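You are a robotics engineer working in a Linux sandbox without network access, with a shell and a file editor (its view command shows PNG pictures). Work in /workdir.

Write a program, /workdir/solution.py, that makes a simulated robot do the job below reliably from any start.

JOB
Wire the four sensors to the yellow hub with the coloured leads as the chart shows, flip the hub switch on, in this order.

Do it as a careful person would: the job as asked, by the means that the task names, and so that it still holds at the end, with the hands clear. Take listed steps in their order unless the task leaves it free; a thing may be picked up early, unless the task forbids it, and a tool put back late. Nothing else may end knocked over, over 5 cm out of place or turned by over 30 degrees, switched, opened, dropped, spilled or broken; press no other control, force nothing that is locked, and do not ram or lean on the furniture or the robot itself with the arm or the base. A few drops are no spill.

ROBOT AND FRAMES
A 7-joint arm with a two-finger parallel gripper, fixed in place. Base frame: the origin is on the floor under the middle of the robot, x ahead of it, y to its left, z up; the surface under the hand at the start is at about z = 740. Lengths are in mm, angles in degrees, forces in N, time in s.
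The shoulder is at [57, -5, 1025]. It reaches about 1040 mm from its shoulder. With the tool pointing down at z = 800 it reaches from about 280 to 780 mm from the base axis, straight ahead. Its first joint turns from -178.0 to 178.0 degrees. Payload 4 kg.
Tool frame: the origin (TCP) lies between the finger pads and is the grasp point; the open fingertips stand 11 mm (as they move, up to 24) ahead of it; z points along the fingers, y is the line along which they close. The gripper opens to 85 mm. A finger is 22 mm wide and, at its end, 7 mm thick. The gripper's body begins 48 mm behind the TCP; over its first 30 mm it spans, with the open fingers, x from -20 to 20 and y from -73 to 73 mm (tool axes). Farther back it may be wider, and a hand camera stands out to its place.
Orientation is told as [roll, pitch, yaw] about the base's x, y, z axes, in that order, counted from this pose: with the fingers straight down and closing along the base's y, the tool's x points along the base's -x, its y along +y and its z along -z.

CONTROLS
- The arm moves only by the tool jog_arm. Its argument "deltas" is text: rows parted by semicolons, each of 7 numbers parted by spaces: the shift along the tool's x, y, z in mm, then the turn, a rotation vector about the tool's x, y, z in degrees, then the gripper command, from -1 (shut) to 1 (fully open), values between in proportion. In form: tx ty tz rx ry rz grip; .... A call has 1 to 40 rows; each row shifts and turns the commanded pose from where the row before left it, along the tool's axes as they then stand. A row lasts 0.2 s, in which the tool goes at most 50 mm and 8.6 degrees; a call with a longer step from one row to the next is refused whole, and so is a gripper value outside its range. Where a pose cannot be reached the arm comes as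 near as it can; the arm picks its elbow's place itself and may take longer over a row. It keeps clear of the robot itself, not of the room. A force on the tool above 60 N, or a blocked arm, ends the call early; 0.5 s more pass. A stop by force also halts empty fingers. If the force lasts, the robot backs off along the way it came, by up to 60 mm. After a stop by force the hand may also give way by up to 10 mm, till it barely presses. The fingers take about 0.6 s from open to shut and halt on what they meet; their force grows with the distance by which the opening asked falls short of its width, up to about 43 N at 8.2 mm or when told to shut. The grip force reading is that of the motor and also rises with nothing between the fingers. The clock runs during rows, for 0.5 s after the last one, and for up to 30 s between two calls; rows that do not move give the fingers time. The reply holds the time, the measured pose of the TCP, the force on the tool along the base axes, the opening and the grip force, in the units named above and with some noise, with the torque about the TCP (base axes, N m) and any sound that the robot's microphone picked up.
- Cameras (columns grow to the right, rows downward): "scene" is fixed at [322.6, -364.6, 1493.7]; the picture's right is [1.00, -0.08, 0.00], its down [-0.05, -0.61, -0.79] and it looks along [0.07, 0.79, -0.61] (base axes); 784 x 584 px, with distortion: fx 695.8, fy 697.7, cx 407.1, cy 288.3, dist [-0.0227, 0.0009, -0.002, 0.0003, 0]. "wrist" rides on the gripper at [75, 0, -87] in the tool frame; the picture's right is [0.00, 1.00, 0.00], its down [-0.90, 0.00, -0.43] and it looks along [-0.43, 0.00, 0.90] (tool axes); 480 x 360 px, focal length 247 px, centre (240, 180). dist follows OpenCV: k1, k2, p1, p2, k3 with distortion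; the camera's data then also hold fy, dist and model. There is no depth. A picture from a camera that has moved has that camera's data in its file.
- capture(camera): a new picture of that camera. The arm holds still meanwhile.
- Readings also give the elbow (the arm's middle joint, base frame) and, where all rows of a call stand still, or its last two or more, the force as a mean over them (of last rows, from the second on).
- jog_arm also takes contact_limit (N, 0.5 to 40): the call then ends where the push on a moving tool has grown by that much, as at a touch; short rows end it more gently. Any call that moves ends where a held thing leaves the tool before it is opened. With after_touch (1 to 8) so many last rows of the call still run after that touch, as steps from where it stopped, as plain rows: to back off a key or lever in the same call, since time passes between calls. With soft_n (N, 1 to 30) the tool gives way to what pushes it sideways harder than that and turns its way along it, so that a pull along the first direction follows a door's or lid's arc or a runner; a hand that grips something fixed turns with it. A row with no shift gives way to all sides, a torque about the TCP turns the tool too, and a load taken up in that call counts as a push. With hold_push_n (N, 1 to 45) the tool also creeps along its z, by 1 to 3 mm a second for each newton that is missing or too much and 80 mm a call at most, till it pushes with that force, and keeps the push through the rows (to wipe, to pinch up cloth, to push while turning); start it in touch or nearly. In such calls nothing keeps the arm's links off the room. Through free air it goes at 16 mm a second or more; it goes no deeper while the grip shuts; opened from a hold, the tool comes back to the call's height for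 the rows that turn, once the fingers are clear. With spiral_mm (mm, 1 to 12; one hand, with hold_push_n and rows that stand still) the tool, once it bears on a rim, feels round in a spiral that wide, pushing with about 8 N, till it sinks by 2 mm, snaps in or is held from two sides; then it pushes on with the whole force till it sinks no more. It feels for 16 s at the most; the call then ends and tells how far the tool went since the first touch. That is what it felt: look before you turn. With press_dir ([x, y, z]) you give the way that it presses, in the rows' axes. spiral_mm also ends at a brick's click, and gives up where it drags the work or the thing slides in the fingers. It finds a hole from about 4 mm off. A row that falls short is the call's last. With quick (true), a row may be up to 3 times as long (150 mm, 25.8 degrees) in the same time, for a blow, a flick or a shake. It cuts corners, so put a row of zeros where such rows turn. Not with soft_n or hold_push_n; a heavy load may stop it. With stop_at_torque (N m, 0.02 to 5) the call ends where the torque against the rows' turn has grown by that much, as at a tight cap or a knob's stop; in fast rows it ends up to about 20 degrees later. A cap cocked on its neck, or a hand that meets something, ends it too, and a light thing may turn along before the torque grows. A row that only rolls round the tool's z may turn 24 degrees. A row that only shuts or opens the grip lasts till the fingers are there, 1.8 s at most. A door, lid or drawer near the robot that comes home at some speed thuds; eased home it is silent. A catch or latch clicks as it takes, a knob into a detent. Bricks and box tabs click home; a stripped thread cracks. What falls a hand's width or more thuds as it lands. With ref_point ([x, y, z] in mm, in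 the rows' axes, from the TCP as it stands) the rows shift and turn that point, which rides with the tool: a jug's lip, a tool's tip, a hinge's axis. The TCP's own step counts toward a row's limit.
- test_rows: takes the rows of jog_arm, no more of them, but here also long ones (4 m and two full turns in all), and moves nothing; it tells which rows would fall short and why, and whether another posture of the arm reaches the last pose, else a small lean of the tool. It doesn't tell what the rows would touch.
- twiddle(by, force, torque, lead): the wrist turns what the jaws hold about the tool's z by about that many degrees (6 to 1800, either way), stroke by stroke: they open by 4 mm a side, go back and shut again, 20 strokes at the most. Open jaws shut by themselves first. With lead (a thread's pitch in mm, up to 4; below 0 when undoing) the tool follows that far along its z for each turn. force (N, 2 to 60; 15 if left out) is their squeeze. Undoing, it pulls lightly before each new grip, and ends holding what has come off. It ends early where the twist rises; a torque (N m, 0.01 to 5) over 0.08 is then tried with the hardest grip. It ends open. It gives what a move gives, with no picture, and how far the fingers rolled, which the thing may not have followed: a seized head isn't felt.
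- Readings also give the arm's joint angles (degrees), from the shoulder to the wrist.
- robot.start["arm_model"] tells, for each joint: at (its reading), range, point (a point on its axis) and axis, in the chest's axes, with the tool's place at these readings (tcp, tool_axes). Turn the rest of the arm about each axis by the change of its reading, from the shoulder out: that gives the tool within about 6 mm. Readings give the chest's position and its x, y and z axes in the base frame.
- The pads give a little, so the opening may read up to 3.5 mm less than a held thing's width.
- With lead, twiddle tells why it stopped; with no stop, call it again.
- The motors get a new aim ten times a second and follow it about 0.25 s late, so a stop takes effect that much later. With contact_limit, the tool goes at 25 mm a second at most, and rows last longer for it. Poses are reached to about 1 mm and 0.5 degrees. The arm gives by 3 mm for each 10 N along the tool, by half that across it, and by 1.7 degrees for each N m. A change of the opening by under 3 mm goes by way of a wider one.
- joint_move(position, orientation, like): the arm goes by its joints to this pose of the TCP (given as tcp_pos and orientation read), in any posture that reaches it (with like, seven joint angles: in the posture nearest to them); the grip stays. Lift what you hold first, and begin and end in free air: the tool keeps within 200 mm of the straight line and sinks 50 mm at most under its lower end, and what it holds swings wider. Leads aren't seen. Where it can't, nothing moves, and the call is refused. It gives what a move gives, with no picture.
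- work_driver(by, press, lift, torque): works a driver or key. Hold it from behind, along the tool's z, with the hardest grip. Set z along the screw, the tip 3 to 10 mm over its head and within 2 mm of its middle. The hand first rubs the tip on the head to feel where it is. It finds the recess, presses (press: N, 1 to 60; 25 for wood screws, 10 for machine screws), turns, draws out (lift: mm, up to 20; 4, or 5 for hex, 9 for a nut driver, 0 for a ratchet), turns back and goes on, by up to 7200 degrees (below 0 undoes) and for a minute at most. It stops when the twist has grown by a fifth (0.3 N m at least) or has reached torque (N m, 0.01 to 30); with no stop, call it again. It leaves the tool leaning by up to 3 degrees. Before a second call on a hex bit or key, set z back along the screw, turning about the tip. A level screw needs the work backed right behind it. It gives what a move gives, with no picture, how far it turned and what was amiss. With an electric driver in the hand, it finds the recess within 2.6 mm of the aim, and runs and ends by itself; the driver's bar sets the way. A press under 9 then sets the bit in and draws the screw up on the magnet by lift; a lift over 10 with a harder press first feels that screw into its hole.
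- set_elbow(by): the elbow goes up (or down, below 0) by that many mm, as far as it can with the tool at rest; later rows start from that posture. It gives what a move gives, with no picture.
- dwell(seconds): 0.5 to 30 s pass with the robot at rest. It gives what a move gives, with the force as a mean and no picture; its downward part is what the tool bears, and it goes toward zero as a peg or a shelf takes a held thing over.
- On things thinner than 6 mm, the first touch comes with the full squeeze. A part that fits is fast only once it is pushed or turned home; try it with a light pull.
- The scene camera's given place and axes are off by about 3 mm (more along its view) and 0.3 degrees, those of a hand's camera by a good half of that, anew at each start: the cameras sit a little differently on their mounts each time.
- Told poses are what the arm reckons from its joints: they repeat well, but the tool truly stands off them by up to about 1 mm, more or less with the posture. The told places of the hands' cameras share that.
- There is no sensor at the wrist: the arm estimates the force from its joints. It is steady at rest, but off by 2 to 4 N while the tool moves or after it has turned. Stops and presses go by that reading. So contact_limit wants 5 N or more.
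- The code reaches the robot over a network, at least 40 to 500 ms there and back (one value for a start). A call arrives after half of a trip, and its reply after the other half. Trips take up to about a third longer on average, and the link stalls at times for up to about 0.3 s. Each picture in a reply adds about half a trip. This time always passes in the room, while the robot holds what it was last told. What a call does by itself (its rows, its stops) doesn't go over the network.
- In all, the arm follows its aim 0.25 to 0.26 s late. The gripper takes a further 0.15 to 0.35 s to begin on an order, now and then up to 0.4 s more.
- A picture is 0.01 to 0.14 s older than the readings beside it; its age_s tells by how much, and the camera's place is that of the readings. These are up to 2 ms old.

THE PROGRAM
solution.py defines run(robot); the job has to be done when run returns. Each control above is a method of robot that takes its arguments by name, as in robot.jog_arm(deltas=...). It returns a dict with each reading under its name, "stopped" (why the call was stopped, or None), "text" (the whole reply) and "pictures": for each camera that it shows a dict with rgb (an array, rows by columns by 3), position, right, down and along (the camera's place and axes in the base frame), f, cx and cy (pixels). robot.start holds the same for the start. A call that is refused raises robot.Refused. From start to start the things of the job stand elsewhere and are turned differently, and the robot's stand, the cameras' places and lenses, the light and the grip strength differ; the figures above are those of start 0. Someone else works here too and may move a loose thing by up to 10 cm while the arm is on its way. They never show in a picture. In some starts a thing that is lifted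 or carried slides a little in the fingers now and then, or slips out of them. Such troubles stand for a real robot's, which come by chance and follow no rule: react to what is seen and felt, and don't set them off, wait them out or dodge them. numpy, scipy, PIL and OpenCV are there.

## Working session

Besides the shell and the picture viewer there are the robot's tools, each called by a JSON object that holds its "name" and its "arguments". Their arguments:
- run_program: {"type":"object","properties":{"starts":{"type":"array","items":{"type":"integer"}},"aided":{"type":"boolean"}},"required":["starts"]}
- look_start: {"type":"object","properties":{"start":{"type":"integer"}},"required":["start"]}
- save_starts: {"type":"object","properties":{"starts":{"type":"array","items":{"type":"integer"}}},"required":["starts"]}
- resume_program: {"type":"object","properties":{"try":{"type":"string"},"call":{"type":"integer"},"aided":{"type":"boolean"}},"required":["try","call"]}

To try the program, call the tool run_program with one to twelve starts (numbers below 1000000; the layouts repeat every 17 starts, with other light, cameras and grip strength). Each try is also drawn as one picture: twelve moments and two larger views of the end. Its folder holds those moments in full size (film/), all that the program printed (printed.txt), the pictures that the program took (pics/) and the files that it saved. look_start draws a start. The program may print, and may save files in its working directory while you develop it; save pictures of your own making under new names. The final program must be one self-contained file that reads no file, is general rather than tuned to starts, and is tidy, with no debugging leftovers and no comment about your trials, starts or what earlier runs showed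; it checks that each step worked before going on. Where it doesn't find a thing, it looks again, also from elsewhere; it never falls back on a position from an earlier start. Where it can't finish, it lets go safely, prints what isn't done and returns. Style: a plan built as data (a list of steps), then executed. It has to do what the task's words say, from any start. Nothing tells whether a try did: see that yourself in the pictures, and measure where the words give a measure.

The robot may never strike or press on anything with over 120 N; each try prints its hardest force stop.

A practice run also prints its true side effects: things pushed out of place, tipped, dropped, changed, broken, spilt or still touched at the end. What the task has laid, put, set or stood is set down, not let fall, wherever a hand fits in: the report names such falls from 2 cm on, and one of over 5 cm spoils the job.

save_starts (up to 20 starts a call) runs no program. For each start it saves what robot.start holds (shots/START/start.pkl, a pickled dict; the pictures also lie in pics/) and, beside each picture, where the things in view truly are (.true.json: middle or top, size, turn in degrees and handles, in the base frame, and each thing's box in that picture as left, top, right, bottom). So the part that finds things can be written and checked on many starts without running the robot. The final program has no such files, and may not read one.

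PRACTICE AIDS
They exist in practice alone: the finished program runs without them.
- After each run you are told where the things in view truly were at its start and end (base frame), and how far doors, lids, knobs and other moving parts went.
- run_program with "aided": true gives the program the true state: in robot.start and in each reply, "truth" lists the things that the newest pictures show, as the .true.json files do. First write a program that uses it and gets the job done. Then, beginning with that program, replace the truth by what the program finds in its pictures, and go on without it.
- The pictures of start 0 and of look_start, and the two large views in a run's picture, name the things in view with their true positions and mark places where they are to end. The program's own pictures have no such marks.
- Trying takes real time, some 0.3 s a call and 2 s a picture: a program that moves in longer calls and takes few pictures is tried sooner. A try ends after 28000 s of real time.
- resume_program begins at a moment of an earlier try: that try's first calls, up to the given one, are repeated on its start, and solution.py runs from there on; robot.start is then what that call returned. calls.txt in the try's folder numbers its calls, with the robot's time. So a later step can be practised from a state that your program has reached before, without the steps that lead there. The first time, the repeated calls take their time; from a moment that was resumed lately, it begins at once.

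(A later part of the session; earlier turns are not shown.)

{"name": "run_program", "arguments": {"starts": [17,18,19,20,21,23,24,28], "aided": true}}

```text
start 17: the program crashed; ended at 98 s after 61 calls; force stops 0; side effects: blue patch a is still touched; picture: runs/012_start17/film.png
truly, at the start (base frame, mm): yellow lead middle [115.0, 454.0, 743.0]; yellow plug middle [204.0, 549.0, 747.0], turned -55.0 degrees; yellow plug middle [236.0, 505.0, 747.0], turned -55.0 degrees; black lead middle [332.0, 182.0, 743.0]; black plug middle [364.0, 308.0, 747.0], turned -25.0 degrees; black plug middle [413.0, 285.0, 747.0], turned -25.0 degrees; orange lead middle [436.0, 142.0, 743.0]; orange plug middle [494.0, 260.0, 747.0], turned -39.0 degrees; orange plug middle [536.0, 226.0, 747.0], turned -39.0 degrees; blue lead middle [287.0, 331.0, 743.0]; blue plug middle [344.0, 448.0, 747.0], turned -38.0 degrees; blue plug middle [386.0, 415.0, 747.0], turned -38.0 degrees; hub switch middle [454.0, 454.0, 831.0], turned to 0.0 degrees (shut 0.0, open 90.0)
truly, at the end (base frame, mm): yellow lead middle [115.0, 454.0, 743.0]; yellow plug middle [236.0, 505.0, 747.0], turned -55.0 degrees; black lead middle [332.0, 182.0, 743.0]; black plug middle [364.0, 308.0, 747.0], turned -25.0 degrees; black plug middle [413.0, 285.0, 747.0], turned -25.0 degrees; orange lead middle [436.0, 142.0, 743.0]; orange plug middle [494.0, 260.0, 747.0], turned -39.0 degrees; orange plug middle [536.0, 226.0, 747.0], turned -39.0 degrees; blue lead middle [287.0, 331.0, 743.0]; blue plug middle [343.0, 448.0, 747.0], turned -38.0 degrees; blue plug middle [386.0, 415.0, 747.0], turned -38.0 degrees; hub switch middle [454.0, 454.0, 831.0], turned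 to 0.0 degrees (shut 0.0, open 90.0); wiring chart middle [654.0, 542.0, 873.0], turned -47.0 degrees
truly, parts that move: hub switch turns from 0 (shut) to 90 (open) degrees: 0 at the start, 0 to 0 on the way, 0 at the end
The chart shows yellow: LOW to 3, blue: MID to 5, black: HIGH to 2, orange: TOP to 6
Traceback (most recent call last):
  File "solution.py", line 1243, in run
    try: _run(_Robot(robot))
         ~~~~^^^^^^^^^^^^^^^
  File "solution.py", line 1160, in run
    if not carry_out(job, step):
           ~~~~~~~~~^^^^^^^^^^^
  File "solution.py", line 1149, in carry_out
    step.action(job, *step.arguments)
    ~~~~~~~~~~~^^^^^^^^^^^^^^^^^^^^^^
  File "solution.py", line 1081, in seat_plugs
    self.handle_plug(bench, grasp, socket)
    ~~~~~~~~~~~~~~~~^^^^^^^^^^^^^^^^^^^^^^
  File "solution.py", line 1200, in g
    try: return f(*a,**k)
                ~^^^^^^^^
  File "solution.py", line 1047, in handle_plug
    held = self.take(grasp)
  File "solution.py", line 1200, in g
    try: return f(*a,**k)
                ~^^^^^^^^
  File "solution.py", line 974, in take
    held, shift = self.close_on(grasp, plug.pose)
                  ~~~~~~~~~~~~~^^^^^^^^^^^^^^^^^^
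  File "solution.py", line 961, in close_on
    shift = shift_in_jaws(arm.view(), arm.pose @ held) if grasp.firm else 0.0
            ~~~~~~~~~~~~~^^^^^^^^^^^^^^^^^^^^^^^^^^^^^
  File "solution.py", line 1192, in g
    r=f(*a,**k); after(r,*a,**k); return r
                 ~~~~~^^^^^^^^^^
  File "solution.py", line 1217, in _sj
    _lv(_O(),_S['job']); _log('  shift',r)
             ~~^^^^^^^
KeyError: 'job'

start 18: the program crashed; ended at 81 s after 60 calls; force stops 0; side effects: blue patch b is still touched; picture: runs/012_start18/film.png
truly, at the start (base frame, mm): yellow lead middle [131.0, 556.0, 743.0]; yellow plug middle [238.0, 632.0, 747.0], turned -66.0 degrees; yellow plug middle [260.0, 582.0, 747.0], turned -66.0 degrees; black lead middle [302.0, 220.0, 743.0]; black plug middle [353.0, 324.0, 747.0], turned -45.0 degrees; black plug middle [424.0, 302.0, 747.0], turned -50.0 degrees; orange lead middle [493.0, 93.0, 743.0]; orange plug middle [510.0, 222.0, 747.0], turned -19.0 degrees; orange plug middle [561.0, 205.0, 747.0], turned -19.0 degrees; blue lead middle [266.0, 351.0, 743.0]; blue plug middle [328.0, 460.0, 747.0], turned -38.0 degrees; blue plug middle [372.0, 434.0, 747.0], turned -44.0 degrees; hub switch middle [454.0, 454.0, 831.0], turned to 0.0 degrees (shut 0.0, open 90.0)
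truly, at the end (base frame, mm): yellow lead middle [131.0, 556.0, 743.0]; yellow plug middle [238.0, 632.0, 747.0], turned -66.0 degrees; yellow plug middle [260.0, 582.0, 747.0], turned -66.0 degrees; black lead middle [302.0, 220.0, 743.0]; black plug middle [353.0, 324.0, 747.0], turned -45.0 degrees; black plug middle [424.0, 302.0, 747.0], turned -50.0 degrees; orange lead middle [493.0, 93.0, 743.0]; orange plug middle [510.0, 222.0, 747.0], turned -19.0 degrees; orange plug middle [561.0, 205.0, 747.0], turned -19.0 degrees; blue lead middle [266.0, 351.0, 743.0]; blue plug middle [328.0, 460.0, 747.0], turned -38.0 degrees; blue plug middle [371.0, 434.0, 747.0], turned -44.0 degrees; hub switch middle [454.0, 454.0, 831.0], turned to 0.0 degrees (shut 0.0, open 90.0); wiring chart middle [578.0, 622.0, 873.0], turned -48.0 degrees; insulating tape middle [389.0, 856.0, 749.0], turned -45.0 degrees
truly, parts that move: hub switch turns from 0 (shut) to 90 (open) degrees: 0 at the start, 0 to 0 on the way, 0 at the end
The chart shows yellow: LOW to 3, blue: MID to 5, black: HIGH to 2, orange: TOP to 6
Traceback (most recent call last):
  File "solution.py", line 1243, in run
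    try: _run(_Robot(robot))
         ~~~~^^^^^^^^^^^^^^^
  File "solution.py", line 1160, in run
    if not carry_out(job, step):
           ~~~~~~~~~^^^^^^^^^^^
  File "solution.py", line 1149, in carry_out
    step.action(job, *step.arguments)
    ~~~~~~~~~~~^^^^^^^^^^^^^^^^^^^^^^
  File "solution.py", line 1081, in seat_plugs
    self.handle_plug(bench, grasp, socket)
    ~~~~~~~~~~~~~~~~^^^^^^^^^^^^^^^^^^^^^^
  File "solution.py", line 1200, in g
    try: return f(*a,**k)
                ~^^^^^^^^
  File "solution.py", line 1047, in handle_plug
    held = self.take(grasp)
  File "solution.py", line 1200, in g
    try: return f(*a,**k)
                ~^^^^^^^^
  File "solution.py", line 974, in take
    held, shift = self.close_on(grasp, plug.pose)
                  ~~~~~~~~~~~~~^^^^^^^^^^^^^^^^^^
  File "solution.py", line 961, in close_on
    shift = shift_in_jaws(arm.view(), arm.pose @ held) if grasp.firm else 0.0
            ~~~~~~~~~~~~~^^^^^^^^^^^^^^^^^^^^^^^^^^^^^
  File "solution.py", line 1192, in g
    r=f(*a,**k); after(r,*a,**k); return r
                 ~~~~~^^^^^^^^^^
  File "solution.py", line 1217, in _sj
    _lv(_O(),_S['job']); _log('  shift',r)
             ~~^^^^^^^
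KeyError: 'job'

start 19: the program crashed; ended at 113 s after 64 calls; force stops 0; side effects: blue patch b is still touched; picture: runs/012_start19/film.png
truly, at the start (base frame, mm): yellow lead middle [131.0, 532.0, 743.0]; yellow plug middle [243.0, 599.0, 747.0], turned -71.0 degrees; yellow plug middle [261.0, 548.0, 747.0], turned -71.0 degrees; black lead middle [361.0, 262.0, 744.0]; black plug middle [411.0, 383.0, 747.0], turned -36.0 degrees; black plug middle [455.0, 351.0, 747.0], turned -36.0 degrees; orange lead middle [334.0, 127.0, 743.0]; orange plug middle [390.0, 245.0, 747.0], turned -37.0 degrees; orange plug middle [433.0, 213.0, 747.0], turned -37.0 degrees; blue lead middle [257.0, 355.0, 743.0]; blue plug middle [280.0, 483.0, 747.0], turned -22.0 degrees; blue plug middle [330.0, 463.0, 747.0], turned -22.0 degrees; hub switch middle [419.0, 489.0, 831.0], turned to 0.0 degrees (shut 0.0, open 90.0)
truly, at the end (base frame, mm): yellow lead middle [131.0, 532.0, 743.0]; yellow plug middle [243.0, 599.0, 747.0], turned -71.0 degrees; yellow plug middle [261.0, 548.0, 747.0], turned -71.0 degrees; black lead middle [361.0, 262.0, 744.0]; black plug middle [411.0, 383.0, 747.0], turned -36.0 degrees; black plug middle [455.0, 351.0, 747.0], turned -36.0 degrees; orange lead middle [334.0, 127.0, 743.0]; orange plug middle [390.0, 245.0, 747.0], turned -37.0 degrees; orange plug middle [433.0, 213.0, 747.0], turned -37.0 degrees; blue lead middle [256.0, 355.0, 743.0]; blue plug middle [280.0, 483.0, 747.0], turned -22.0 degrees; blue plug middle [330.0, 463.0, 747.0], turned -23.0 degrees; hub switch middle [419.0, 489.0, 831.0], turned to 0.0 degrees (shut 0.0, open 90.0); wiring chart middle [629.0, 591.0, 873.0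], turned -45.0 degrees; insulating tape middle [354.0, 891.0, 749.0], turned -45.0 degrees
truly, parts that move: hub switch turns from 0 (shut) to 90 (open) degrees: 0 at the start, 0 to 0 on the way, 0 at the end
The chart shows yellow: LOW to 3, blue: MID to 5, black: HIGH to 2, orange: TOP to 6
Traceback (most recent call last):
  File "solution.py", line 1243, in run
    try: _run(_Robot(robot))
         ~~~~^^^^^^^^^^^^^^^
  File "solution.py", line 1160, in run
    if not carry_out(job, step):
           ~~~~~~~~~^^^^^^^^^^^
  File "solution.py", line 1149, in carry_out
    step.action(job, *step.arguments)
    ~~~~~~~~~~~^^^^^^^^^^^^^^^^^^^^^^
  File "solution.py", line 1081, in seat_plugs
    self.handle_plug(bench, grasp, socket)
    ~~~~~~~~~~~~~~~~^^^^^^^^^^^^^^^^^^^^^^
  File "solution.py", line 1200, in g
    try: return f(*a,**k)
                ~^^^^^^^^
  File "solution.py", line 1047, in handle_plug
    held = self.take(grasp)
  File "solution.py", line 1200, in g
    try: return f(*a,**k)
                ~^^^^^^^^
  File "solution.py", line 974, in take
    held, shift = self.close_on(grasp, plug.pose)
                  ~~~~~~~~~~~~~^^^^^^^^^^^^^^^^^^
  File "solution.py", line 961, in close_on
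    shift = shift_in_jaws(arm.view(), arm.pose @ held) if grasp.firm else 0.0
            ~~~~~~~~~~~~~^^^^^^^^^^^^^^^^^^^^^^^^^^^^^
  File "solution.py", line 1192, in g
    r=f(*a,**k); after(r,*a,**k); return r
                 ~~~~~^^^^^^^^^^
  File "solution.py", line 1217, in _sj
    _lv(_O(),_S['job']); _log('  shift',r)
             ~~^^^^^^^
KeyError: 'job'

start 20: the program crashed; ended at 87 s after 65 calls; force stops 0; side effects: black patch a is still touched; picture: runs/012_start20/film.png
truly, at the start (base frame, mm): yellow lead middle [130.0, 324.0, 743.0]; yellow plug middle [227.0, 412.0, 747.0], turned -59.0 degrees; yellow plug middle [253.0, 366.0, 747.0], turned -63.0 degrees; black lead middle [319.0, 295.0, 743.0]; black plug middle [438.0, 345.0, 747.0], turned -80.0 degrees; black plug middle [452.0, 291.0, 747.0], turned -80.0 degrees; orange lead middle [451.0, 71.0, 743.0]; orange plug middle [526.0, 178.0, 747.0], turned -47.0 degrees; orange plug middle [563.0, 139.0, 747.0], turned -47.0 degrees; blue lead middle [244.0, 351.0, 744.0]; blue plug middle [339.0, 475.0, 747.0], turned -46.0 degrees; blue plug middle [339.0, 392.0, 747.0], turned -41.0 degrees; hub switch middle [489.0, 419.0, 831.0], turned to 0.0 degrees (shut 0.0, open 90.0)
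truly, at the end (base frame, mm): yellow lead middle [130.0, 324.0, 743.0]; yellow plug middle [227.0, 412.0, 747.0], turned -59.0 degrees; yellow plug middle [253.0, 366.0, 747.0], turned -63.0 degrees; black lead middle [319.0, 295.0, 743.0]; black plug middle [438.0, 346.0, 747.0], turned -80.0 degrees; black plug middle [452.0, 291.0, 747.0], turned -80.0 degrees; orange lead middle [451.0, 71.0, 743.0]; orange plug middle [526.0, 178.0, 747.0], turned -47.0 degrees; orange plug middle [563.0, 139.0, 747.0], turned -47.0 degrees; blue lead middle [244.0, 351.0, 744.0]; blue plug middle [339.0, 475.0, 747.0], turned -46.0 degrees; blue plug middle [338.0, 393.0, 747.0], turned -41.0 degrees; hub switch middle [489.0, 419.0, 831.0], turned to 0.0 degrees (shut 0.0, open 90.0); wiring chart middle [604.0, 591.0, 873.0], turned -47.0 degrees
truly, parts that move: hub switch turns from 0 (shut) to 90 (open) degrees: 0 at the start, 0 to 0 on the way, 0 at the end
The chart shows yellow: LOW to 3, blue: MID to 5, black: HIGH to 2, orange: TOP to 6
Traceback (most recent call last):
  File "solution.py", line 1243, in run
    try: _run(_Robot(robot))
         ~~~~^^^^^^^^^^^^^^^
  File "solution.py", line 1160, in run
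    if not carry_out(job, step):
           ~~~~~~~~~^^^^^^^^^^^
  File "solution.py", line 1149, in carry_out
    step.action(job, *step.arguments)
    ~~~~~~~~~~~^^^^^^^^^^^^^^^^^^^^^^
  File "solution.py", line 1081, in seat_plugs
    self.handle_plug(bench, grasp, socket)
    ~~~~~~~~~~~~~~~~^^^^^^^^^^^^^^^^^^^^^^
  File "solution.py", line 1200, in g
    try: return f(*a,**k)
                ~^^^^^^^^
  File "solution.py", line 1047, in handle_plug
    held = self.take(grasp)
  File "solution.py", line 1200, in g
    try: return f(*a,**k)
                ~^^^^^^^^
  File "solution.py", line 974, in take
    held, shift = self.close_on(grasp, plug.pose)
                  ~~~~~~~~~~~~~^^^^^^^^^^^^^^^^^^
  File "solution.py", line 961, in close_on
    shift = shift_in_jaws(arm.view(), arm.pose @ held) if grasp.firm else 0.0
            ~~~~~~~~~~~~~^^^^^^^^^^^^^^^^^^^^^^^^^^^^^
  File "solution.py", line 1192, in g
    r=f(*a,**k); after(r,*a,**k); return r
                 ~~~~~^^^^^^^^^^
  File "solution.py", line 1217, in _sj
    _lv(_O(),_S['job']); _log('  shift',r)
             ~~^^^^^^^
KeyError: 'job'

start 21: the program crashed; ended at 82 s after 60 calls; force stops 0; side effects: yellow patch b is still touched; picture: runs/012_start21/film.png
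truly, at the start (base frame, mm): yellow lead middle [192.0, 512.0, 743.0]; yellow plug middle [234.0, 629.0, 747.0], turned -40.0 degrees; yellow plug middle [295.0, 605.0, 747.0], turned -35.0 degrees; black lead middle [365.0, 224.0, 743.0]; black plug middle [393.0, 352.0, 747.0], turned -24.0 degrees; black plug middle [441.0, 329.0, 747.0], turned -30.0 degrees; orange lead middle [394.0, 253.0, 745.0]; orange plug middle [513.0, 307.0, 747.0], turned -79.0 degrees; orange plug middle [525.0, 254.0, 747.0], turned -76.0 degrees; blue lead middle [206.0, 483.0, 745.0]; blue plug middle [329.0, 530.0, 747.0], turned -79.0 degrees; blue plug middle [336.0, 477.0, 747.0], turned -78.0 degrees; hub switch middle [489.0, 489.0, 831.0], turned to 0.0 degrees (shut 0.0, open 90.0)
truly, at the end (base frame, mm): yellow lead middle [192.0, 512.0, 743.0]; yellow plug middle [234.0, 629.0, 747.0], turned -40.0 degrees; yellow plug middle [296.0, 605.0, 747.0], turned -34.0 degrees; black lead middle [365.0, 224.0, 743.0]; black plug middle [393.0, 352.0, 747.0], turned -24.0 degrees; black plug middle [441.0, 329.0, 747.0], turned -30.0 degrees; orange lead middle [394.0, 253.0, 745.0]; orange plug middle [513.0, 307.0, 747.0], turned -79.0 degrees; orange plug middle [525.0, 254.0, 747.0], turned -76.0 degrees; blue lead middle [206.0, 483.0, 745.0]; blue plug middle [329.0, 529.0, 747.0], turned -79.0 degrees; blue plug middle [336.0, 477.0, 747.0], turned -78.0 degrees; hub switch middle [489.0, 489.0, 831.0], turned to 0.0 degrees (shut 0.0, open 90.0); split valve middle [106.0, 841.0, 752.0], turned 135.0 degrees; insulating tape middle [424.0, 891.0, 749.0], turned -45.0 degrees; wiring chart middle [638.0, 625.0, 873.0], turned -48.0 degrees
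truly, parts that move: hub switch turns from 0 (shut) to 90 (open) degrees: 0 at the start, 0 to 0 on the way, 0 at the end
The chart shows yellow: LOW to 3, blue: MID to 5, black: HIGH to 2, orange: TOP to 6
Traceback (most recent call last):
  File "solution.py", line 1243, in run
    try: _run(_Robot(robot))
         ~~~~^^^^^^^^^^^^^^^
  File "solution.py", line 1160, in run
    if not carry_out(job, step):
           ~~~~~~~~~^^^^^^^^^^^
  File "solution.py", line 1149, in carry_out
    step.action(job, *step.arguments)
    ~~~~~~~~~~~^^^^^^^^^^^^^^^^^^^^^^
  File "solution.py", line 1081, in seat_plugs
    self.handle_plug(bench, grasp, socket)
    ~~~~~~~~~~~~~~~~^^^^^^^^^^^^^^^^^^^^^^
  File "solution.py", line 1200, in g
    try: return f(*a,**k)
                ~^^^^^^^^
  File "solution.py", line 1047, in handle_plug
    held = self.take(grasp)
  File "solution.py", line 1200, in g
    try: return f(*a,**k)
                ~^^^^^^^^
  File "solution.py", line 974, in take
    held, shift = self.close_on(grasp, plug.pose)
                  ~~~~~~~~~~~~~^^^^^^^^^^^^^^^^^^
  File "solution.py", line 961, in close_on
    shift = shift_in_jaws(arm.view(), arm.pose @ held) if grasp.firm else 0.0
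            ~~~~~~~~~~~~~^^^^^^^^^^^^^^^^^^^^^^^^^^^^^
  File "solution.py", line 1192, in g
    r=f(*a,**k); after(r,*a,**k); return r
                 ~~~~~^^^^^^^^^^
  File "solution.py", line 1217, in _sj
    _lv(_O(),_S['job']); _log('  shift',r)
             ~~^^^^^^^
KeyError: 'job'

start 23: the program crashed; ended at 92 s after 58 calls; force stops 0; side effects: blue patch a is still touched; picture: runs/012_start23/film.png
truly, at the start (base frame, mm): yellow lead middle [163.0, 441.0, 743.0]; yellow plug middle [219.0, 559.0, 747.0], turned -37.0 degrees; yellow plug middle [262.0, 526.0, 747.0], turned -37.0 degrees; black lead middle [343.0, 233.0, 743.0]; black plug middle [428.0, 332.0, 747.0], turned -52.0 degrees; black plug middle [461.0, 290.0, 747.0], turned -52.0 degrees; orange lead middle [513.0, 101.0, 743.0]; orange plug middle [519.0, 232.0, 747.0], turned -15.0 degrees; orange plug middle [572.0, 218.0, 747.0], turned -15.0 degrees; blue lead middle [272.0, 243.0, 744.0]; blue plug middle [292.0, 371.0, 747.0], turned -20.0 degrees; blue plug middle [339.0, 355.0, 747.0], turned -21.0 degrees; hub switch middle [454.0, 454.0, 831.0], turned to 0.0 degrees (shut 0.0, open 90.0)
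truly, at the end (base frame, mm): yellow lead middle [163.0, 441.0, 743.0]; yellow plug middle [219.0, 559.0, 747.0], turned -37.0 degrees; yellow plug middle [262.0, 526.0, 747.0], turned -37.0 degrees; black lead middle [343.0, 233.0, 743.0]; black plug middle [428.0, 332.0, 747.0], turned -52.0 degrees; black plug middle [461.0, 290.0, 747.0], turned -52.0 degrees; orange lead middle [513.0, 101.0, 743.0]; orange plug middle [519.0, 232.0, 747.0], turned -15.0 degrees; orange plug middle [572.0, 218.0, 747.0], turned -15.0 degrees; blue lead middle [272.0, 243.0, 744.0]; blue plug middle [293.0, 370.0, 747.0], turned -20.0 degrees; blue plug middle [339.0, 355.0, 747.0], turned -21.0 degrees; hub switch middle [454.0, 454.0, 831.0], turned to 0.0 degrees (shut 0.0, open 90.0); wiring chart middle [550.0, 643.0, 873.0], turned -45.0 degrees
truly, parts that move: hub switch turns from 0 (shut) to 90 (open) degrees: 0 at the start, 0 to 0 on the way, 0 at the end
The chart shows yellow: LOW to 3, blue: MID to 5, black: HIGH to 2, orange: TOP to 6
Traceback (most recent call last):
  File "solution.py", line 1243, in run
    try: _run(_Robot(robot))
         ~~~~^^^^^^^^^^^^^^^
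  File "solution.py", line 1160, in run
    if not carry_out(job, step):
           ~~~~~~~~~^^^^^^^^^^^
  File "solution.py", line 1149, in carry_out
    step.action(job, *step.arguments)
    ~~~~~~~~~~~^^^^^^^^^^^^^^^^^^^^^^
  File "solution.py", line 1081, in seat_plugs
    self.handle_plug(bench, grasp, socket)
    ~~~~~~~~~~~~~~~~^^^^^^^^^^^^^^^^^^^^^^
  File "solution.py", line 1200, in g
    try: return f(*a,**k)
                ~^^^^^^^^
  File "solution.py", line 1047, in handle_plug
    held = self.take(grasp)
  File "solution.py", line 1200, in g
    try: return f(*a,**k)
                ~^^^^^^^^
  File "solution.py", line 974, in take
    held, shift = self.close_on(grasp, plug.pose)
                  ~~~~~~~~~~~~~^^^^^^^^^^^^^^^^^^
  File "solution.py", line 961, in close_on
    shift = shift_in_jaws(arm.view(), arm.pose @ held) if grasp.firm else 0.0
            ~~~~~~~~~~~~~^^^^^^^^^^^^^^^^^^^^^^^^^^^^^
  File "solution.py", line 1192, in g
    r=f(*a,**k); after(r,*a,**k); return r
                 ~~~~~^^^^^^^^^^
  File "solution.py", line 1217, in _sj
    _lv(_O(),_S['job']); _log('  shift',r)
             ~~^^^^^^^
KeyError: 'job'

start 24: the program crashed; ended at 106 s after 58 calls; force stops 0; side effects: blue patch a is still touched; picture: runs/012_start24/film.png
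truly, at the start (base frame, mm): yellow lead middle [232.0, 426.0, 743.0]; yellow plug middle [292.0, 543.0, 747.0], turned -39.0 degrees; yellow plug middle [334.0, 509.0, 747.0], turned -39.0 degrees; black lead middle [392.0, 243.0, 744.0]; black plug middle [476.0, 336.0, 747.0], turned -50.0 degrees; black plug middle [514.0, 300.0, 747.0], turned -54.0 degrees; orange lead middle [370.0, 104.0, 743.0]; orange plug middle [473.0, 181.0, 747.0], turned -61.0 degrees; orange plug middle [498.0, 137.0, 747.0], turned -67.0 degrees; blue lead middle [273.0, 233.0, 743.0]; blue plug middle [316.0, 356.0, 747.0], turned -31.0 degrees; blue plug middle [362.0, 328.0, 747.0], turned -32.0 degrees; hub switch middle [489.0, 419.0, 831.0], turned to 0.0 degrees (shut 0.0, open 90.0)
truly, at the end (base frame, mm): yellow lead middle [232.0, 426.0, 743.0]; yellow plug middle [334.0, 509.0, 747.0], turned -39.0 degrees; black lead middle [392.0, 243.0, 744.0]; black plug middle [476.0, 336.0, 747.0], turned -50.0 degrees; black plug middle [514.0, 300.0, 747.0], turned -54.0 degrees; orange lead middle [370.0, 104.0, 743.0]; orange plug middle [473.0, 181.0, 747.0], turned -61.0 degrees; orange plug middle [498.0, 137.0, 747.0], turned -67.0 degrees; blue lead middle [273.0, 233.0, 743.0]; blue plug middle [317.0, 356.0, 747.0], turned -31.0 degrees; blue plug middle [362.0, 328.0, 747.0], turned -32.0 degrees; hub switch middle [489.0, 419.0, 831.0], turned to 0.0 degrees (shut 0.0, open 90.0); wiring chart middle [604.0, 607.0, 873.0], turned -46.0 degrees; valve middle [-14.0, 651.0, 752.0], turned 135.0 degrees
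truly, parts that move: hub switch turns from 0 (shut) to 90 (open) degrees: 0 at the start, 0 to 0 on the way, 0 at the end
The chart shows yellow: LOW to 3, blue: MID to 5, black: HIGH to 2, orange: TOP to 6
Traceback (most recent call last):
  File "solution.py", line 1243, in run
    try: _run(_Robot(robot))
         ~~~~^^^^^^^^^^^^^^^
  File "solution.py", line 1160, in run
    if not carry_out(job, step):
           ~~~~~~~~~^^^^^^^^^^^
  File "solution.py", line 1149, in carry_out
    step.action(job, *step.arguments)
    ~~~~~~~~~~~^^^^^^^^^^^^^^^^^^^^^^
  File "solution.py", line 1081, in seat_plugs
    self.handle_plug(bench, grasp, socket)
    ~~~~~~~~~~~~~~~~^^^^^^^^^^^^^^^^^^^^^^
  File "solution.py", line 1200, in g
    try: return f(*a,**k)
                ~^^^^^^^^
  File "solution.py", line 1047, in handle_plug
    held = self.take(grasp)
  File "solution.py", line 1200, in g
    try: return f(*a,**k)
                ~^^^^^^^^
  File "solution.py", line 974, in take
    held, shift = self.close_on(grasp, plug.pose)
                  ~~~~~~~~~~~~~^^^^^^^^^^^^^^^^^^
  File "solution.py", line 961, in close_on
    shift = shift_in_jaws(arm.view(), arm.pose @ held) if grasp.firm else 0.0
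            ~~~~~~~~~~~~~^^^^^^^^^^^^^^^^^^^^^^^^^^^^^
  File "solution.py", line 1192, in g
    r=f(*a,**k); after(r,*a,**k); return r
                 ~~~~~^^^^^^^^^^
  File "solution.py", line 1217, in _sj
    _lv(_O(),_S['job']); _log('  shift',r)
             ~~^^^^^^^
KeyError: 'job'

start 28: the program crashed; ended at 106 s after 58 calls; force stops 0; side effects: blue patch b is still touched; picture: runs/012_start28/film.png
truly, at the start (base frame, mm): yellow lead middle [243.0, 539.0, 743.0]; yellow plug middle [332.0, 636.0, 747.0], turned -54.0 degrees; yellow plug middle [363.0, 592.0, 747.0], turned -54.0 degrees; black lead middle [432.0, 269.0, 743.0]; black plug middle [491.0, 386.0, 747.0], turned -39.0 degrees; black plug middle [533.0, 352.0, 747.0], turned -39.0 degrees; orange lead middle [622.0, 207.0, 743.0]; orange plug middle [643.0, 336.0, 747.0], turned -21.0 degrees; orange plug middle [694.0, 317.0, 747.0], turned -21.0 degrees; blue lead middle [350.0, 374.0, 743.0]; blue plug middle [409.0, 491.0, 747.0], turned -39.0 degrees; blue plug middle [451.0, 457.0, 747.0], turned -39.0 degrees; hub switch middle [525.0, 525.0, 831.0], turned to 0.0 degrees (shut 0.0, open 90.0)
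truly, at the end (base frame, mm): yellow lead middle [243.0, 539.0, 743.0]; yellow plug middle [363.0, 592.0, 747.0], turned -54.0 degrees; black lead middle [432.0, 269.0, 743.0]; black plug middle [491.0, 386.0, 747.0], turned -39.0 degrees; black plug middle [533.0, 352.0, 747.0], turned -39.0 degrees; orange lead middle [622.0, 207.0, 743.0]; orange plug middle [643.0, 336.0, 747.0], turned -21.0 degrees; orange plug middle [694.0, 317.0, 747.0], turned -21.0 degrees; blue lead middle [350.0, 374.0, 743.0]; blue plug middle [409.0, 491.0, 747.0], turned -39.0 degrees; blue plug middle [451.0, 457.0, 747.0], turned -39.0 degrees; hub switch middle [525.0, 525.0, 831.0], turned to 0.0 degrees (shut 0.0, open 90.0); wiring chart middle [673.0, 656.0, 873.0], turned -45.0 degrees
truly, parts that move: hub switch turns from 0 (shut) to 90 (open) degrees: 0 at the start, 0 to 0 on the way, 0 at the end
The chart shows yellow: LOW to 3, blue: MID to 5, black: HIGH to 2, orange: TOP to 6
Traceback (most recent call last):
  File "solution.py", line 1243, in run
    try: _run(_Robot(robot))
         ~~~~^^^^^^^^^^^^^^^
  File "solution.py", line 1160, in run
    if not carry_out(job, step):
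           ~~~~~~~~~^^^^^^^^^^^
  File "solution.py", line 1149, in carry_out
    step.action(job, *step.arguments)
    ~~~~~~~~~~~^^^^^^^^^^^^^^^^^^^^^^
  File "solution.py", line 1081, in seat_plugs
    self.handle_plug(bench, grasp, socket)
    ~~~~~~~~~~~~~~~~^^^^^^^^^^^^^^^^^^^^^^
  File "solution.py", line 1200, in g
    try: return f(*a,**k)
                ~^^^^^^^^
  File "solution.py", line 1047, in handle_plug
    held = self.take(grasp)
  File "solution.py", line 1200, in g
    try: return f(*a,**k)
                ~^^^^^^^^
  File "solution.py", line 974, in take
    held, shift = self.close_on(grasp, plug.pose)
                  ~~~~~~~~~~~~~^^^^^^^^^^^^^^^^^^
  File "solution.py", line 961, in close_on
    shift = shift_in_jaws(arm.view(), arm.pose @ held) if grasp.firm else 0.0
            ~~~~~~~~~~~~~^^^^^^^^^^^^^^^^^^^^^^^^^^^^^
  File "solution.py", line 1192, in g
    r=f(*a,**k); after(r,*a,**k); return r
                 ~~~~~^^^^^^^^^^
  File "solution.py", line 1217, in _sj
    _lv(_O(),_S['job']); _log('  shift',r)
             ~~^^^^^^^
KeyError: 'job'
```

```bash
cd /workdir && ls && cat build.sh && cat src/z_debug.py && wc -l src/*
```

```text
base.py
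build.sh
chk.py
geo.py
layouts.pkl
lib.py
mont.py
pics
rec.py
runs
rv.py
shots
sm.py
sm.sh
solution.py
src
src_v1
src_v2
start0
t1.py
t10.py
t11.py
t12.py
t2.py
t3.py
t4.py
t5.py
t6.py
t7.py
t8.py
t9.py
v
vw.py
#!/bin/bash
cd /workdir; cat src/a_head.py src/b_rig.py src/c_chart.py src/d_leads.py src/d_plan.py src/e_arm.py src/f_job.py > lib.py
if [ "$1" = clean ]; then cp lib.py solution.py; else cat lib.py src/z_debug.py > solution.py; fi
python3 -c "import lib"


# ======== development wrapper
import pickle, time as _time, functools
_LOG=open('log.txt','w'); _REC=[]; _S={'n':0,'truth':None}
np.set_printoptions(suppress=True,precision=1,linewidth=220)
def _log(*a): print(*a,file=_LOG,flush=True)
def _yaw(R): return float(np.degrees(np.arctan2(R[1,0],R[0,0])))
def _pl(p): return f'{p.colour[:3]}{p.at} y{p.yaw:.0f} p{p.pitch:.0f} q{p.quality:.2f}'
class _Robot:
    def __init__(s,r): s.r=r; s.start=r.start; s.Refused=r.Refused
    def __getattr__(s,k):
        def call(**kw):
            r=getattr(s.r,k)(**kw); _S['n']+=1
            if 'truth' in r and k=='capture': _S['truth']=r['truth']
            if k=='capture': _S['pic']=r['pictures'][kw['camera']]
            return r
        return call
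def _truth(arm,colour):
    return ' '.join(f"T{arm.frame.inward(t['centre'])} y{wrap(t['yaw']+90-_yaw(arm.frame.axes)):.0f} t{t.get('tilt')}" for t in (_S['truth'] or []) if t['name']==colour+' plug')
def _wrap(owner,name,after):
    get=(lambda:globals()[name]) if owner is None else (lambda:getattr(owner,name))
    try: f=get()
    except (KeyError,AttributeError): return
    @functools.wraps(f)
    def g(*a,**k):
        r=f(*a,**k); after(r,*a,**k); return r
    if owner is None: globals()[name]=g
    else: setattr(owner,name,g)
def _before(owner,name,fn):
    f=getattr(owner,name,None)
    if f is None: return
    def g(*a,**k):
        fn(*a,**k)
        try: return f(*a,**k)
        except Trouble as e:
            name!='take' and _log('!! TROUBLE in',name,e); raise
    setattr(owner,name,g)
def _jog(r,arm,rows,**o):
    l=arm.reply
    if arm.pose.at[2]<120 or l['stopped'] or l.get('heard'):
        _log(f"    jog#{_S['n']} t{l['t']} {arm.pose.at} r{Rotation.from_matrix(arm.pose.axes@TOOL_DOWN).as_euler('xyz',degrees=True)} F{arm.force} Mz{l['moment'][2]} w{l['width']}",list(o),l.get('heard') or '',(l['stopped'] or '')[:150])
_wrap(Arm,'jog',_jog)
def _lv(r,job):
    r.n=_S['n']; a=job.arm
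    ok,png=cv2.imencode('.png',_S['pic']['rgb'])
    _REC.append(dict(kind='view',n=r.n,pic={**_S['pic'],'rgb':png},frame=(a.frame.at,a.frame.axes),mount=(a.mount.at,a.mount.axes),hand=(a.pose.at,a.pose.axes),width=a.width,truth=_S['truth']))
    if a.width<20: _log(f'  view#{r.n} in hand',_truth(a,_S.get('colour','')))
_wrap(Job,'lead_view',_lv)
class _O: pass
def _sj(r,*a):
    _lv(_O(),_S['job']); _log('  shift',r)
    if abs(r)>2.4: _log('NOTE shift',r)
_wrap(None,'shift_in_jaws',_sj)
_before(Job,'locate_rig',lambda j:_S.update(job=j))
_before(Job,'check_wiring',lambda j:_log('CHECK'))
_before(Job,'find_move',lambda j:None)
_wrap(None,'shows_seated',lambda r,v,s,c:r or _log('NOTE unseen',s))
def _scan(b,job,poses,*a,**k):
    _REC.append(dict(kind='scan',ns=[v.n for v in b.views],seated=dict(job.seated)))
    _log(f'scan#{b.views[0].n}',' | '.join(_pl(p) for p in b.plugs))
_wrap(Job,'scan',_scan)
_wrap(None,'calibrate',lambda r,*a:_log('calib',r[0].at,round(_yaw(r[0].axes),2),r[1].at))
_wrap(None,'parking_place',lambda r,*a,**k:_log('  park at',r.at,round(_yaw(r.axes))))
_wrap(None,'knob_angle',lambda r,*a:_log('knob',r))
_wrap(Job,'feel_table',lambda r,*a:_log('table',round(r,2)))
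def _tk(job,g,*a):
    plug=g.plug
    _S['colour']=plug.colour
    _log('  take',_pl(plug),'open',g.opening,'back',g.back,'side',g.sidestep,'cost %.1f'%g.cost,g.hand.at,'lean %.0f'%np.degrees(np.arcsin(-g.hand.axes[2,0])),_truth(job.arm,plug.colour))
_before(Job,'take',_tk)
_before(Job,'switch_on',lambda j:_log('SWITCH'))
_before(Job,'handle_plug',lambda job,b,p,s,*a:_log(f"HANDLE#{_S['n']}",_pl(p.plug),'->',s))
_before(Job,'insert',lambda job,h,s,*a:_log('  insert',s,'held',h.at))
_wrap(Job,'insert',lambda r,job,h,s,*a:_log('  inserted',r,(job.arm.pose@h).at-vec(SEATED_X,SOCKETS[s],SOCKET_Z)))
_run=run
def run(robot):
    try: _run(_Robot(robot))
    finally:
        pickle.dump(_REC,open('rec.pkl','wb')); _LOG.close()
  160 src/a_head.py
   94 src/b_rig.py
   47 src/c_chart.py
  264 src/d_leads.py
  166 src/d_plan.py
   97 src/e_arm.py
  337 src/f_job.py
   80 src/z_debug.py
   22 src/zz_faults.py
 1267 total
```

```bash
cd /workdir && cat src/f_job.py
```

```text
# ---------------------------------------------------------------- the job

def lookouts(x, y, z, lean=0.0):
    """Three poses round a place, far enough apart to tell heights."""
    return [hand_at(x + dx * z, y + dy * z, z, 0, lean) for dx, dy in ((-0.14, 0.44), (0.14, 0), (-0.14, -0.44))]


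CLEAR_Z, CARRY_Z = 125.0, SOCKET_Z + 2.0
REST = hand_at(-180, 0, 300)
SURVEY = [hand_at(*pose) for pose in ((-130, 0, 200, 0, 25), (-90, -150, 110, 0, 25), (-80, -207, 80),
                                      (-90, -60, 110, -35, 10), (-80, 0, 80), (-90, 60, 110, 35, 10),
                                      (-80, 207, 80), (-90, 150, 110, 0, 25))]
CHART_VIEWS = [hand_at(x, y, z, 0, 28) for x, z in ((0, 360), (20, 320)) for y in (-20, -100, 60)]
OVERVIEW = lookouts(-160, 0, 275)
SEARCHES = [OVERVIEW, lookouts(-110, 200, 170), lookouts(-110, 0, 170), lookouts(-110, -200, 170),
            lookouts(-220, -110, 250, -20), lookouts(-220, 110, 250, -20)]
MAX_PARKINGS = 5


@dataclass
class Job:
    arm: Arm
    wiring: dict = field(default_factory=dict)  # socket: colour, as the chart shows
    seated: dict = field(default_factory=dict)  # socket: colour, as far as it is done
    failed: list = field(default_factory=list)  # grasps that came to nothing since a plug was last seated
    parkings: int = 0

    # -- looking

    def lead_view(self):
        return LeadView(self.arm.view(), self.arm.pose, self.arm.width)

    def scan(self, poses):
        """Looks at the bench from each pose, the nearest end first."""
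        arm = self.arm
        if np.linalg.norm(poses[-1].at - arm.pose.at) < np.linalg.norm(poses[0].at - arm.pose.at):
            poses = poses[::-1]
        arm.opening = FULL_OPENING
        views = []
        for pose in poses:
            arm.move(pose)
            views.append(self.lead_view())
        return Bench(views, self.seated)

    def locate_rig(self):
        arm = self.arm
        arm.frame = BASE
        frame = find_rig(View(arm.picture("scene"))) or find_rig(arm.view())
        start = np.degrees(np.arctan2(arm.pose.at[1], arm.pose.at[0]))
        for bearing in start + vec(0, 30, 60, -30, -60):
            if frame is None and arm.take_posture(Pose(np.zeros(3), heading(bearing)) @ hand_at(470, 0, 1120)):
                frame = find_rig(arm.view()) or find_rig(View(arm.picture("scene")))
        if frame is None:
            raise Trouble("the hub is not in sight")
        arm.frame = frame
        if not any(arm.take_posture(REST.shifted(by)) for by in (0 * Z, 80 * Z, 80 * Z - 80 * Y, 80 * Z + 80 * Y)):
            raise Trouble("the arm cannot take its working posture")
        arm.reach(REST)
        closer = find_rig(View(arm.picture()))
        if closer is None:
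            raise Trouble("the hub is not where it seemed to be")
        arm.frame = closer

    def feel_table(self, place):
        """The table's height under `place`, from a light touch of the fingertips."""
        arm = self.arm
        arm.opening = 2 * PLUG_RADIUS
        level = hand_at(place[0], place[1], fingertip(arm.opening))
        arm.reach(level.shifted(100 * Z), level.shifted(22 * Z))
        arm.push(level.shifted(5 * Z), contact_limit=10)
        touched = not arm.push(level.shifted(-10 * Z), speed=4, contact_limit=7)
        height = arm.pose.at[2] - level.at[2]
        arm.reach(level.shifted(100 * Z))
        return height if touched else np.inf

    def measure_rig(self):
        arm = self.arm
        arm.opening = FULL_OPENING
        pictures = []
        for pose in SURVEY:
            arm.reach(pose)
            pictures.append(arm.picture())
        arm.frame, arm.mount = calibrate(pictures, arm.frame, 5.0)
        clutter = cKDTree(np.vstack([RIG_SKIN, *self.scan(OVERVIEW).leads.values()])[:, :2])
        heights = []
        for middle in (-90, 90, 0, 180):
            places = grid(np.arange(-170, -85, 10), middle + np.arange(-60, 61, 10), [0])
            heights.append(self.feel_table(places[clutter.query(places[:, :2], 4)[0][:, -1].argmax()]))
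            low = sorted(heights)[:2]
            if len(low) == 2 and low[1] < low[0] + 1.2:
                arm.frame, arm.mount = calibrate(pictures, arm.frame.shifted(np.mean(low) * Z), 0.02)
                return
        raise Trouble("the table's height could not be felt")

    def read_chart(self):
        """Looks at the chart from one place after another, until two readings agree."""
        readings = []
        self.arm.opening = FULL_OPENING
        self.arm.reach(REST)
        for pose in CHART_VIEWS:
            self.arm.move(pose)
            wiring = read_wiring(self.arm.view())
            if wiring and wiring in readings:
                self.wiring = {socket: colour for colour, ends in wiring.items() for socket in ends}
                print("The chart shows", ", ".join(f"{c}: {a} to {b}" for c, (a, b) in wiring.items()))
                return
            readings.append(wiring)
        raise Trouble("the chart could not be read")

    # -- handling a plug

    def look_closely(self, plug):
        """Finds a plug again from close by and plans its grasp."""
        bench = self.scan(lookouts(min(plug.at[0], -50), plug.at[1], CLEAR_Z))
        found = [each for each in bench.plugs if each.colour == plug.colour and np.linalg.norm(each.at - plug.at) < 25]
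        if not found:
            raise Trouble(f"the {plug.colour} plug is not where it was seen")
        grasp = plan_grasp(found[0], bench, self.failed)
        if grasp is None:
            raise Trouble(f"the {plug.colour} plug is hemmed in")
        return grasp

    def close_on(self, grasp, pose):
        """Shuts the fingers on the plug expected at `pose`; gives its pose in the hand and how far ahead it lay."""
        arm = self.arm
        arm.grip(0.0)
        if not (12.0 if grasp.back > -15 else 1.0) < arm.width < 15.2:
            raise Trouble(f"the fingers closed to {arm.width} mm, not on the {grasp.plug.colour} plug alone")
        held = arm.pose.inverse() @ pose
        along = held.axes[:, 0] * (1, 0, 1) / np.linalg.norm(held.axes[::2, 0])
        across = -np.sign(along[0]) * Y
        held = Pose(held.at * (1, 0, 1), np.column_stack([along, across, np.cross(along, across)]))
        shift = shift_in_jaws(arm.view(), arm.pose @ held) if grasp.firm else 0.0
        return held.shifted(shift * along), shift

    def take(self, grasp):
        """Grips a plug where it lies; gives the plug's pose in the hand."""
        arm, plug = self.arm, grasp.plug
        up = -grasp.hand.axes[:, 2]
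        arm.opening = grasp.opening
        arm.reach(grasp.hand.shifted(100 * up), grasp.hand.shifted(55 * up))
        if not (grasp.doubt or still_there(self.lead_view(), plug)):
            raise Trouble(f"the {plug.colour} plug is no longer seen under the hand")
        if not arm.move(*grasp.way_down(), contact_limit=12):
            raise Trouble(f"the fingers met something beside the {plug.colour} plug")
        held, shift = self.close_on(grasp, plug.pose)
        if not -2.5 < shift < 4.5:
            pose = arm.pose @ held
            arm.grip(21.0)
            arm.move(arm.target.shifted(shift * heading(plug.yaw)[:, 0]), contact_limit=8)
            held, _ = self.close_on(grasp, pose)
        return held

    def carry(self, held, goal):
        """Brings the held plug over the hanging leads to `goal`, never much higher than the sockets."""
        arm = self.arm
        now = arm.pose @ held
        width = arm.width
        clear_x = min(now.at[0], now.at[0] + FACE_X - 12 - now.outward(PLUG_HALF * X)[0])
        low, high = sorted((now.at[1], goal.at[1]))
        lane_x = -150.0 if any(low - 30 < SOCKETS[socket] < high + 30 for socket in self.seated) else -95.0
        way = [now.shifted(4 * Z), Pose(vec(clear_x, now.at[1], now.at[2] + 4), now.axes),
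               Pose(vec(clear_x, now.at[1], CARRY_Z), now.axes),
               Pose(vec(min(clear_x, lane_x), now.at[1], CARRY_Z), now.axes),
               Pose(vec(min(goal.at[0], lane_x), goal.at[1], CARRY_Z), goal.axes), goal]
        arrived = arm.move(*(pose @ held.inverse() for pose in way), speed=70)
        if arm.width < 0.6 * width:
            raise Trouble("the plug slipped out of the fingers")
        if not arrived:
            raise Trouble("the plug could not be carried to its place")

    def insert(self, held, socket):
        """Pushes the held plug home, feeling for the hole if it must; True once the plug has snapped in."""
        arm = self.arm
        if abs(shift_in_jaws(arm.view(), arm.pose @ held)) > 7:
            return False
        home = seated_pose(socket) @ held.inverse()
        before = home.shifted(-(PIN_LENGTH + 4) * X)
        arm.sounds = ""
        arm.push(before, contact_limit=8)
        arm.push(home.shifted(10 * X), speed=5, contact_limit=18)
        if "snap" not in arm.sounds:
            arm.move(before.shifted(-3 * X), speed=15)
            arm.jog([np.zeros(6)] * 5, hold_push_n=24, spiral_mm=7, press_dir=(X @ home.axes).tolist())
        arm.push(arm.pose)
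        if arm.sounds.rfind("snap") > arm.sounds.rfind("pop"):
            return True
        arm.move(before.shifted(-10 * X), speed=15)
        return False

    def lay_down(self, held, place):
        self.carry(held, place.shifted((SOCKET_Z - place.at[2]) * Z))
        self.arm.move(place.shifted(0.5 * Z) @ held.inverse(), contact_limit=8)
        self.let_go()

    def let_go(self):
        """Opens the fingers a little and draws the hand out along them."""
        arm = self.arm
        if arm.opening < 21:
            arm.grip(max(25.0, arm.width + 8))
        here = arm.pose
        if here.at[2] < CLEAR_Z - 5:
            arm.move(here.shifted(here.axes[:, 2] * (CLEAR_Z - here.at[2]) / here.axes[2, 2]), speed=100)

    def make_safe(self):
        """Sets down a plug that the fingers still hold in the air, and lets go."""
        arm = self.arm
        tip = arm.pose.outward(fingertip(2 * PLUG_RADIUS) * Z)
        if arm.opening == 0 and arm.width > 1.0 and tip[0] < FACE_X and tip[2] > 12:
            away = arm.pose.shifted(min(-105 - tip[0], 0) * X)
            arm.move(away, speed=30)
            arm.move(away.shifted((2 - tip[2]) * Z), contact_limit=8)
        self.let_go()

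    def handle_plug(self, bench, grasp, socket):
        """Takes a plug and seats it in `socket`; without a socket or a firm hold, lays it in a better place."""
        try:
            grasp = self.look_closely(grasp.plug)
            held = self.take(grasp)
        except Trouble:
            self.failed.append(grasp)
            raise
        plug = grasp.plug
        if socket and grasp.firm:
            self.carry(held, seated_pose(socket).shifted(-25 * X))
            if self.insert(held, socket):
                self.seated[socket] = plug.colour
                self.failed.clear()
                self.let_go()
                return
            print(f"The {plug.colour} plug did not snap into {socket}; it is laid down for a new grip.")
            plug = replace(plug, at=vec(-80, SOCKETS[socket], PLUG_RADIUS), yaw=0.0)
        self.lay_down(held, parking_place(plug, bench, self.wiring))

    def find_move(self):
        """Looks from one place after another until a plug can be taken; after failures it begins elsewhere."""
        first = len(self.failed) // 2 % len(SEARCHES)
        for poses in SEARCHES[first:] + SEARCHES[:first]:
            bench = self.scan(poses)
            move = choose_move(bench, self.wiring, self.seated, self.failed)
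            if move:
                return bench, move
        raise Trouble("no loose plug that can be taken is in sight")

    def seat_plugs(self, count):
        """Works until `count` plugs are seated."""
        for _ in range(4):
            if len(self.seated) < count:
                bench, (grasp, socket, in_the_way) = self.find_move()
                if in_the_way and self.parkings < MAX_PARKINGS:
                    self.parkings += 1
                    grasp, socket = in_the_way[0], None
                self.handle_plug(bench, grasp, socket)
        if len(self.seated) < count:
            raise Trouble("no plug went home")

    def check_wiring(self):
        """Looks into every socket, and puts back a plug that has come out."""
        arm = self.arm
        self.seat_plugs(len(self.wiring))
        arm.opening = FULL_OPENING
        for y in (-207, -60, 60, 207):
            arm.reach(hand_at(-70, y, CLEAR_Z))
            seen = self.lead_view()
            for socket, colour in list(self.seated.items()):
                if (abs(SOCKETS[socket] - y) < 60 and not shows_seated(seen, socket, colour)
                        and find_ring(seen.view, socket_place(socket), 4) is not None):
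                    del self.seated[socket]
        if self.seated != self.wiring:
            raise Trouble("there is no plug in " + ", ".join(self.wiring.keys() - self.seated.keys()))

    # -- the switch

    def hub_is_on(self):
        self.arm.opening = FULL_OPENING
        self.arm.reach(hand_at(-15, 0, 160))
        return lamp_is_lit(self.arm.view())

    def switch_on(self):
        arm = self.arm
        if self.hub_is_on():
            return
        height = KNOB_TOP - 13 + fingertip(KNOB_WIDTH)
        off, halfway, on = (hand_at(0, 0, height, yaw) for yaw in np.linspace(KNOB_OFF, KNOB_ON, 3))
        arm.opening = 44.0
        arm.reach(off.shifted(25 * Z))
        if arm.move(off, contact_limit=12):
            arm.grip(0.0)
            if abs(arm.width - KNOB_WIDTH) < 4:
                arm.push(halfway, on)
            arm.grip(44.0)
        arm.move(arm.pose.shifted(25 * Z), speed=60)
        if not self.hub_is_on():
            raise Trouble("the power lamp is not lit")

    def withdraw(self):
        self.make_safe()
        self.arm.move(REST)


@dataclass
class Step:
    title: str
    action: Callable
    arguments: tuple = ()
    tries: int = 3


PLAN = [Step("find the hub", Job.locate_rig),
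        Step("measure the sockets and the table", Job.measure_rig),
        Step("read the chart", Job.read_chart),
        *(Step(f"seat plug {n} of 8", Job.seat_plugs, (n,), tries=8) for n in range(1, 9)),
        Step("check the wiring", Job.check_wiring, tries=8),
        Step("switch the hub on", Job.switch_on),
        Step("take the hand away", Job.withdraw)]


def carry_out(job, step):
    for _ in range(step.tries):
        try:
            step.action(job, *step.arguments)
            return True
        except (Trouble, job.arm.robot.Refused) as trouble:
            print(f"{step.title}: {trouble}")
            job.make_safe()
    return False


def run(robot):
    job = Job(Arm(robot))
    for number, step in enumerate(PLAN):
        if not carry_out(job, step):
            print("Not done:", "; ".join(left.title for left in PLAN[number:]))
            for socket in job.wiring.keys() - job.seated.keys():
                print(f"The {job.wiring[socket]} lead is not in {socket}.")
            return
    print("Done: the sensors are wired as the chart shows and the hub is switched on.")
```

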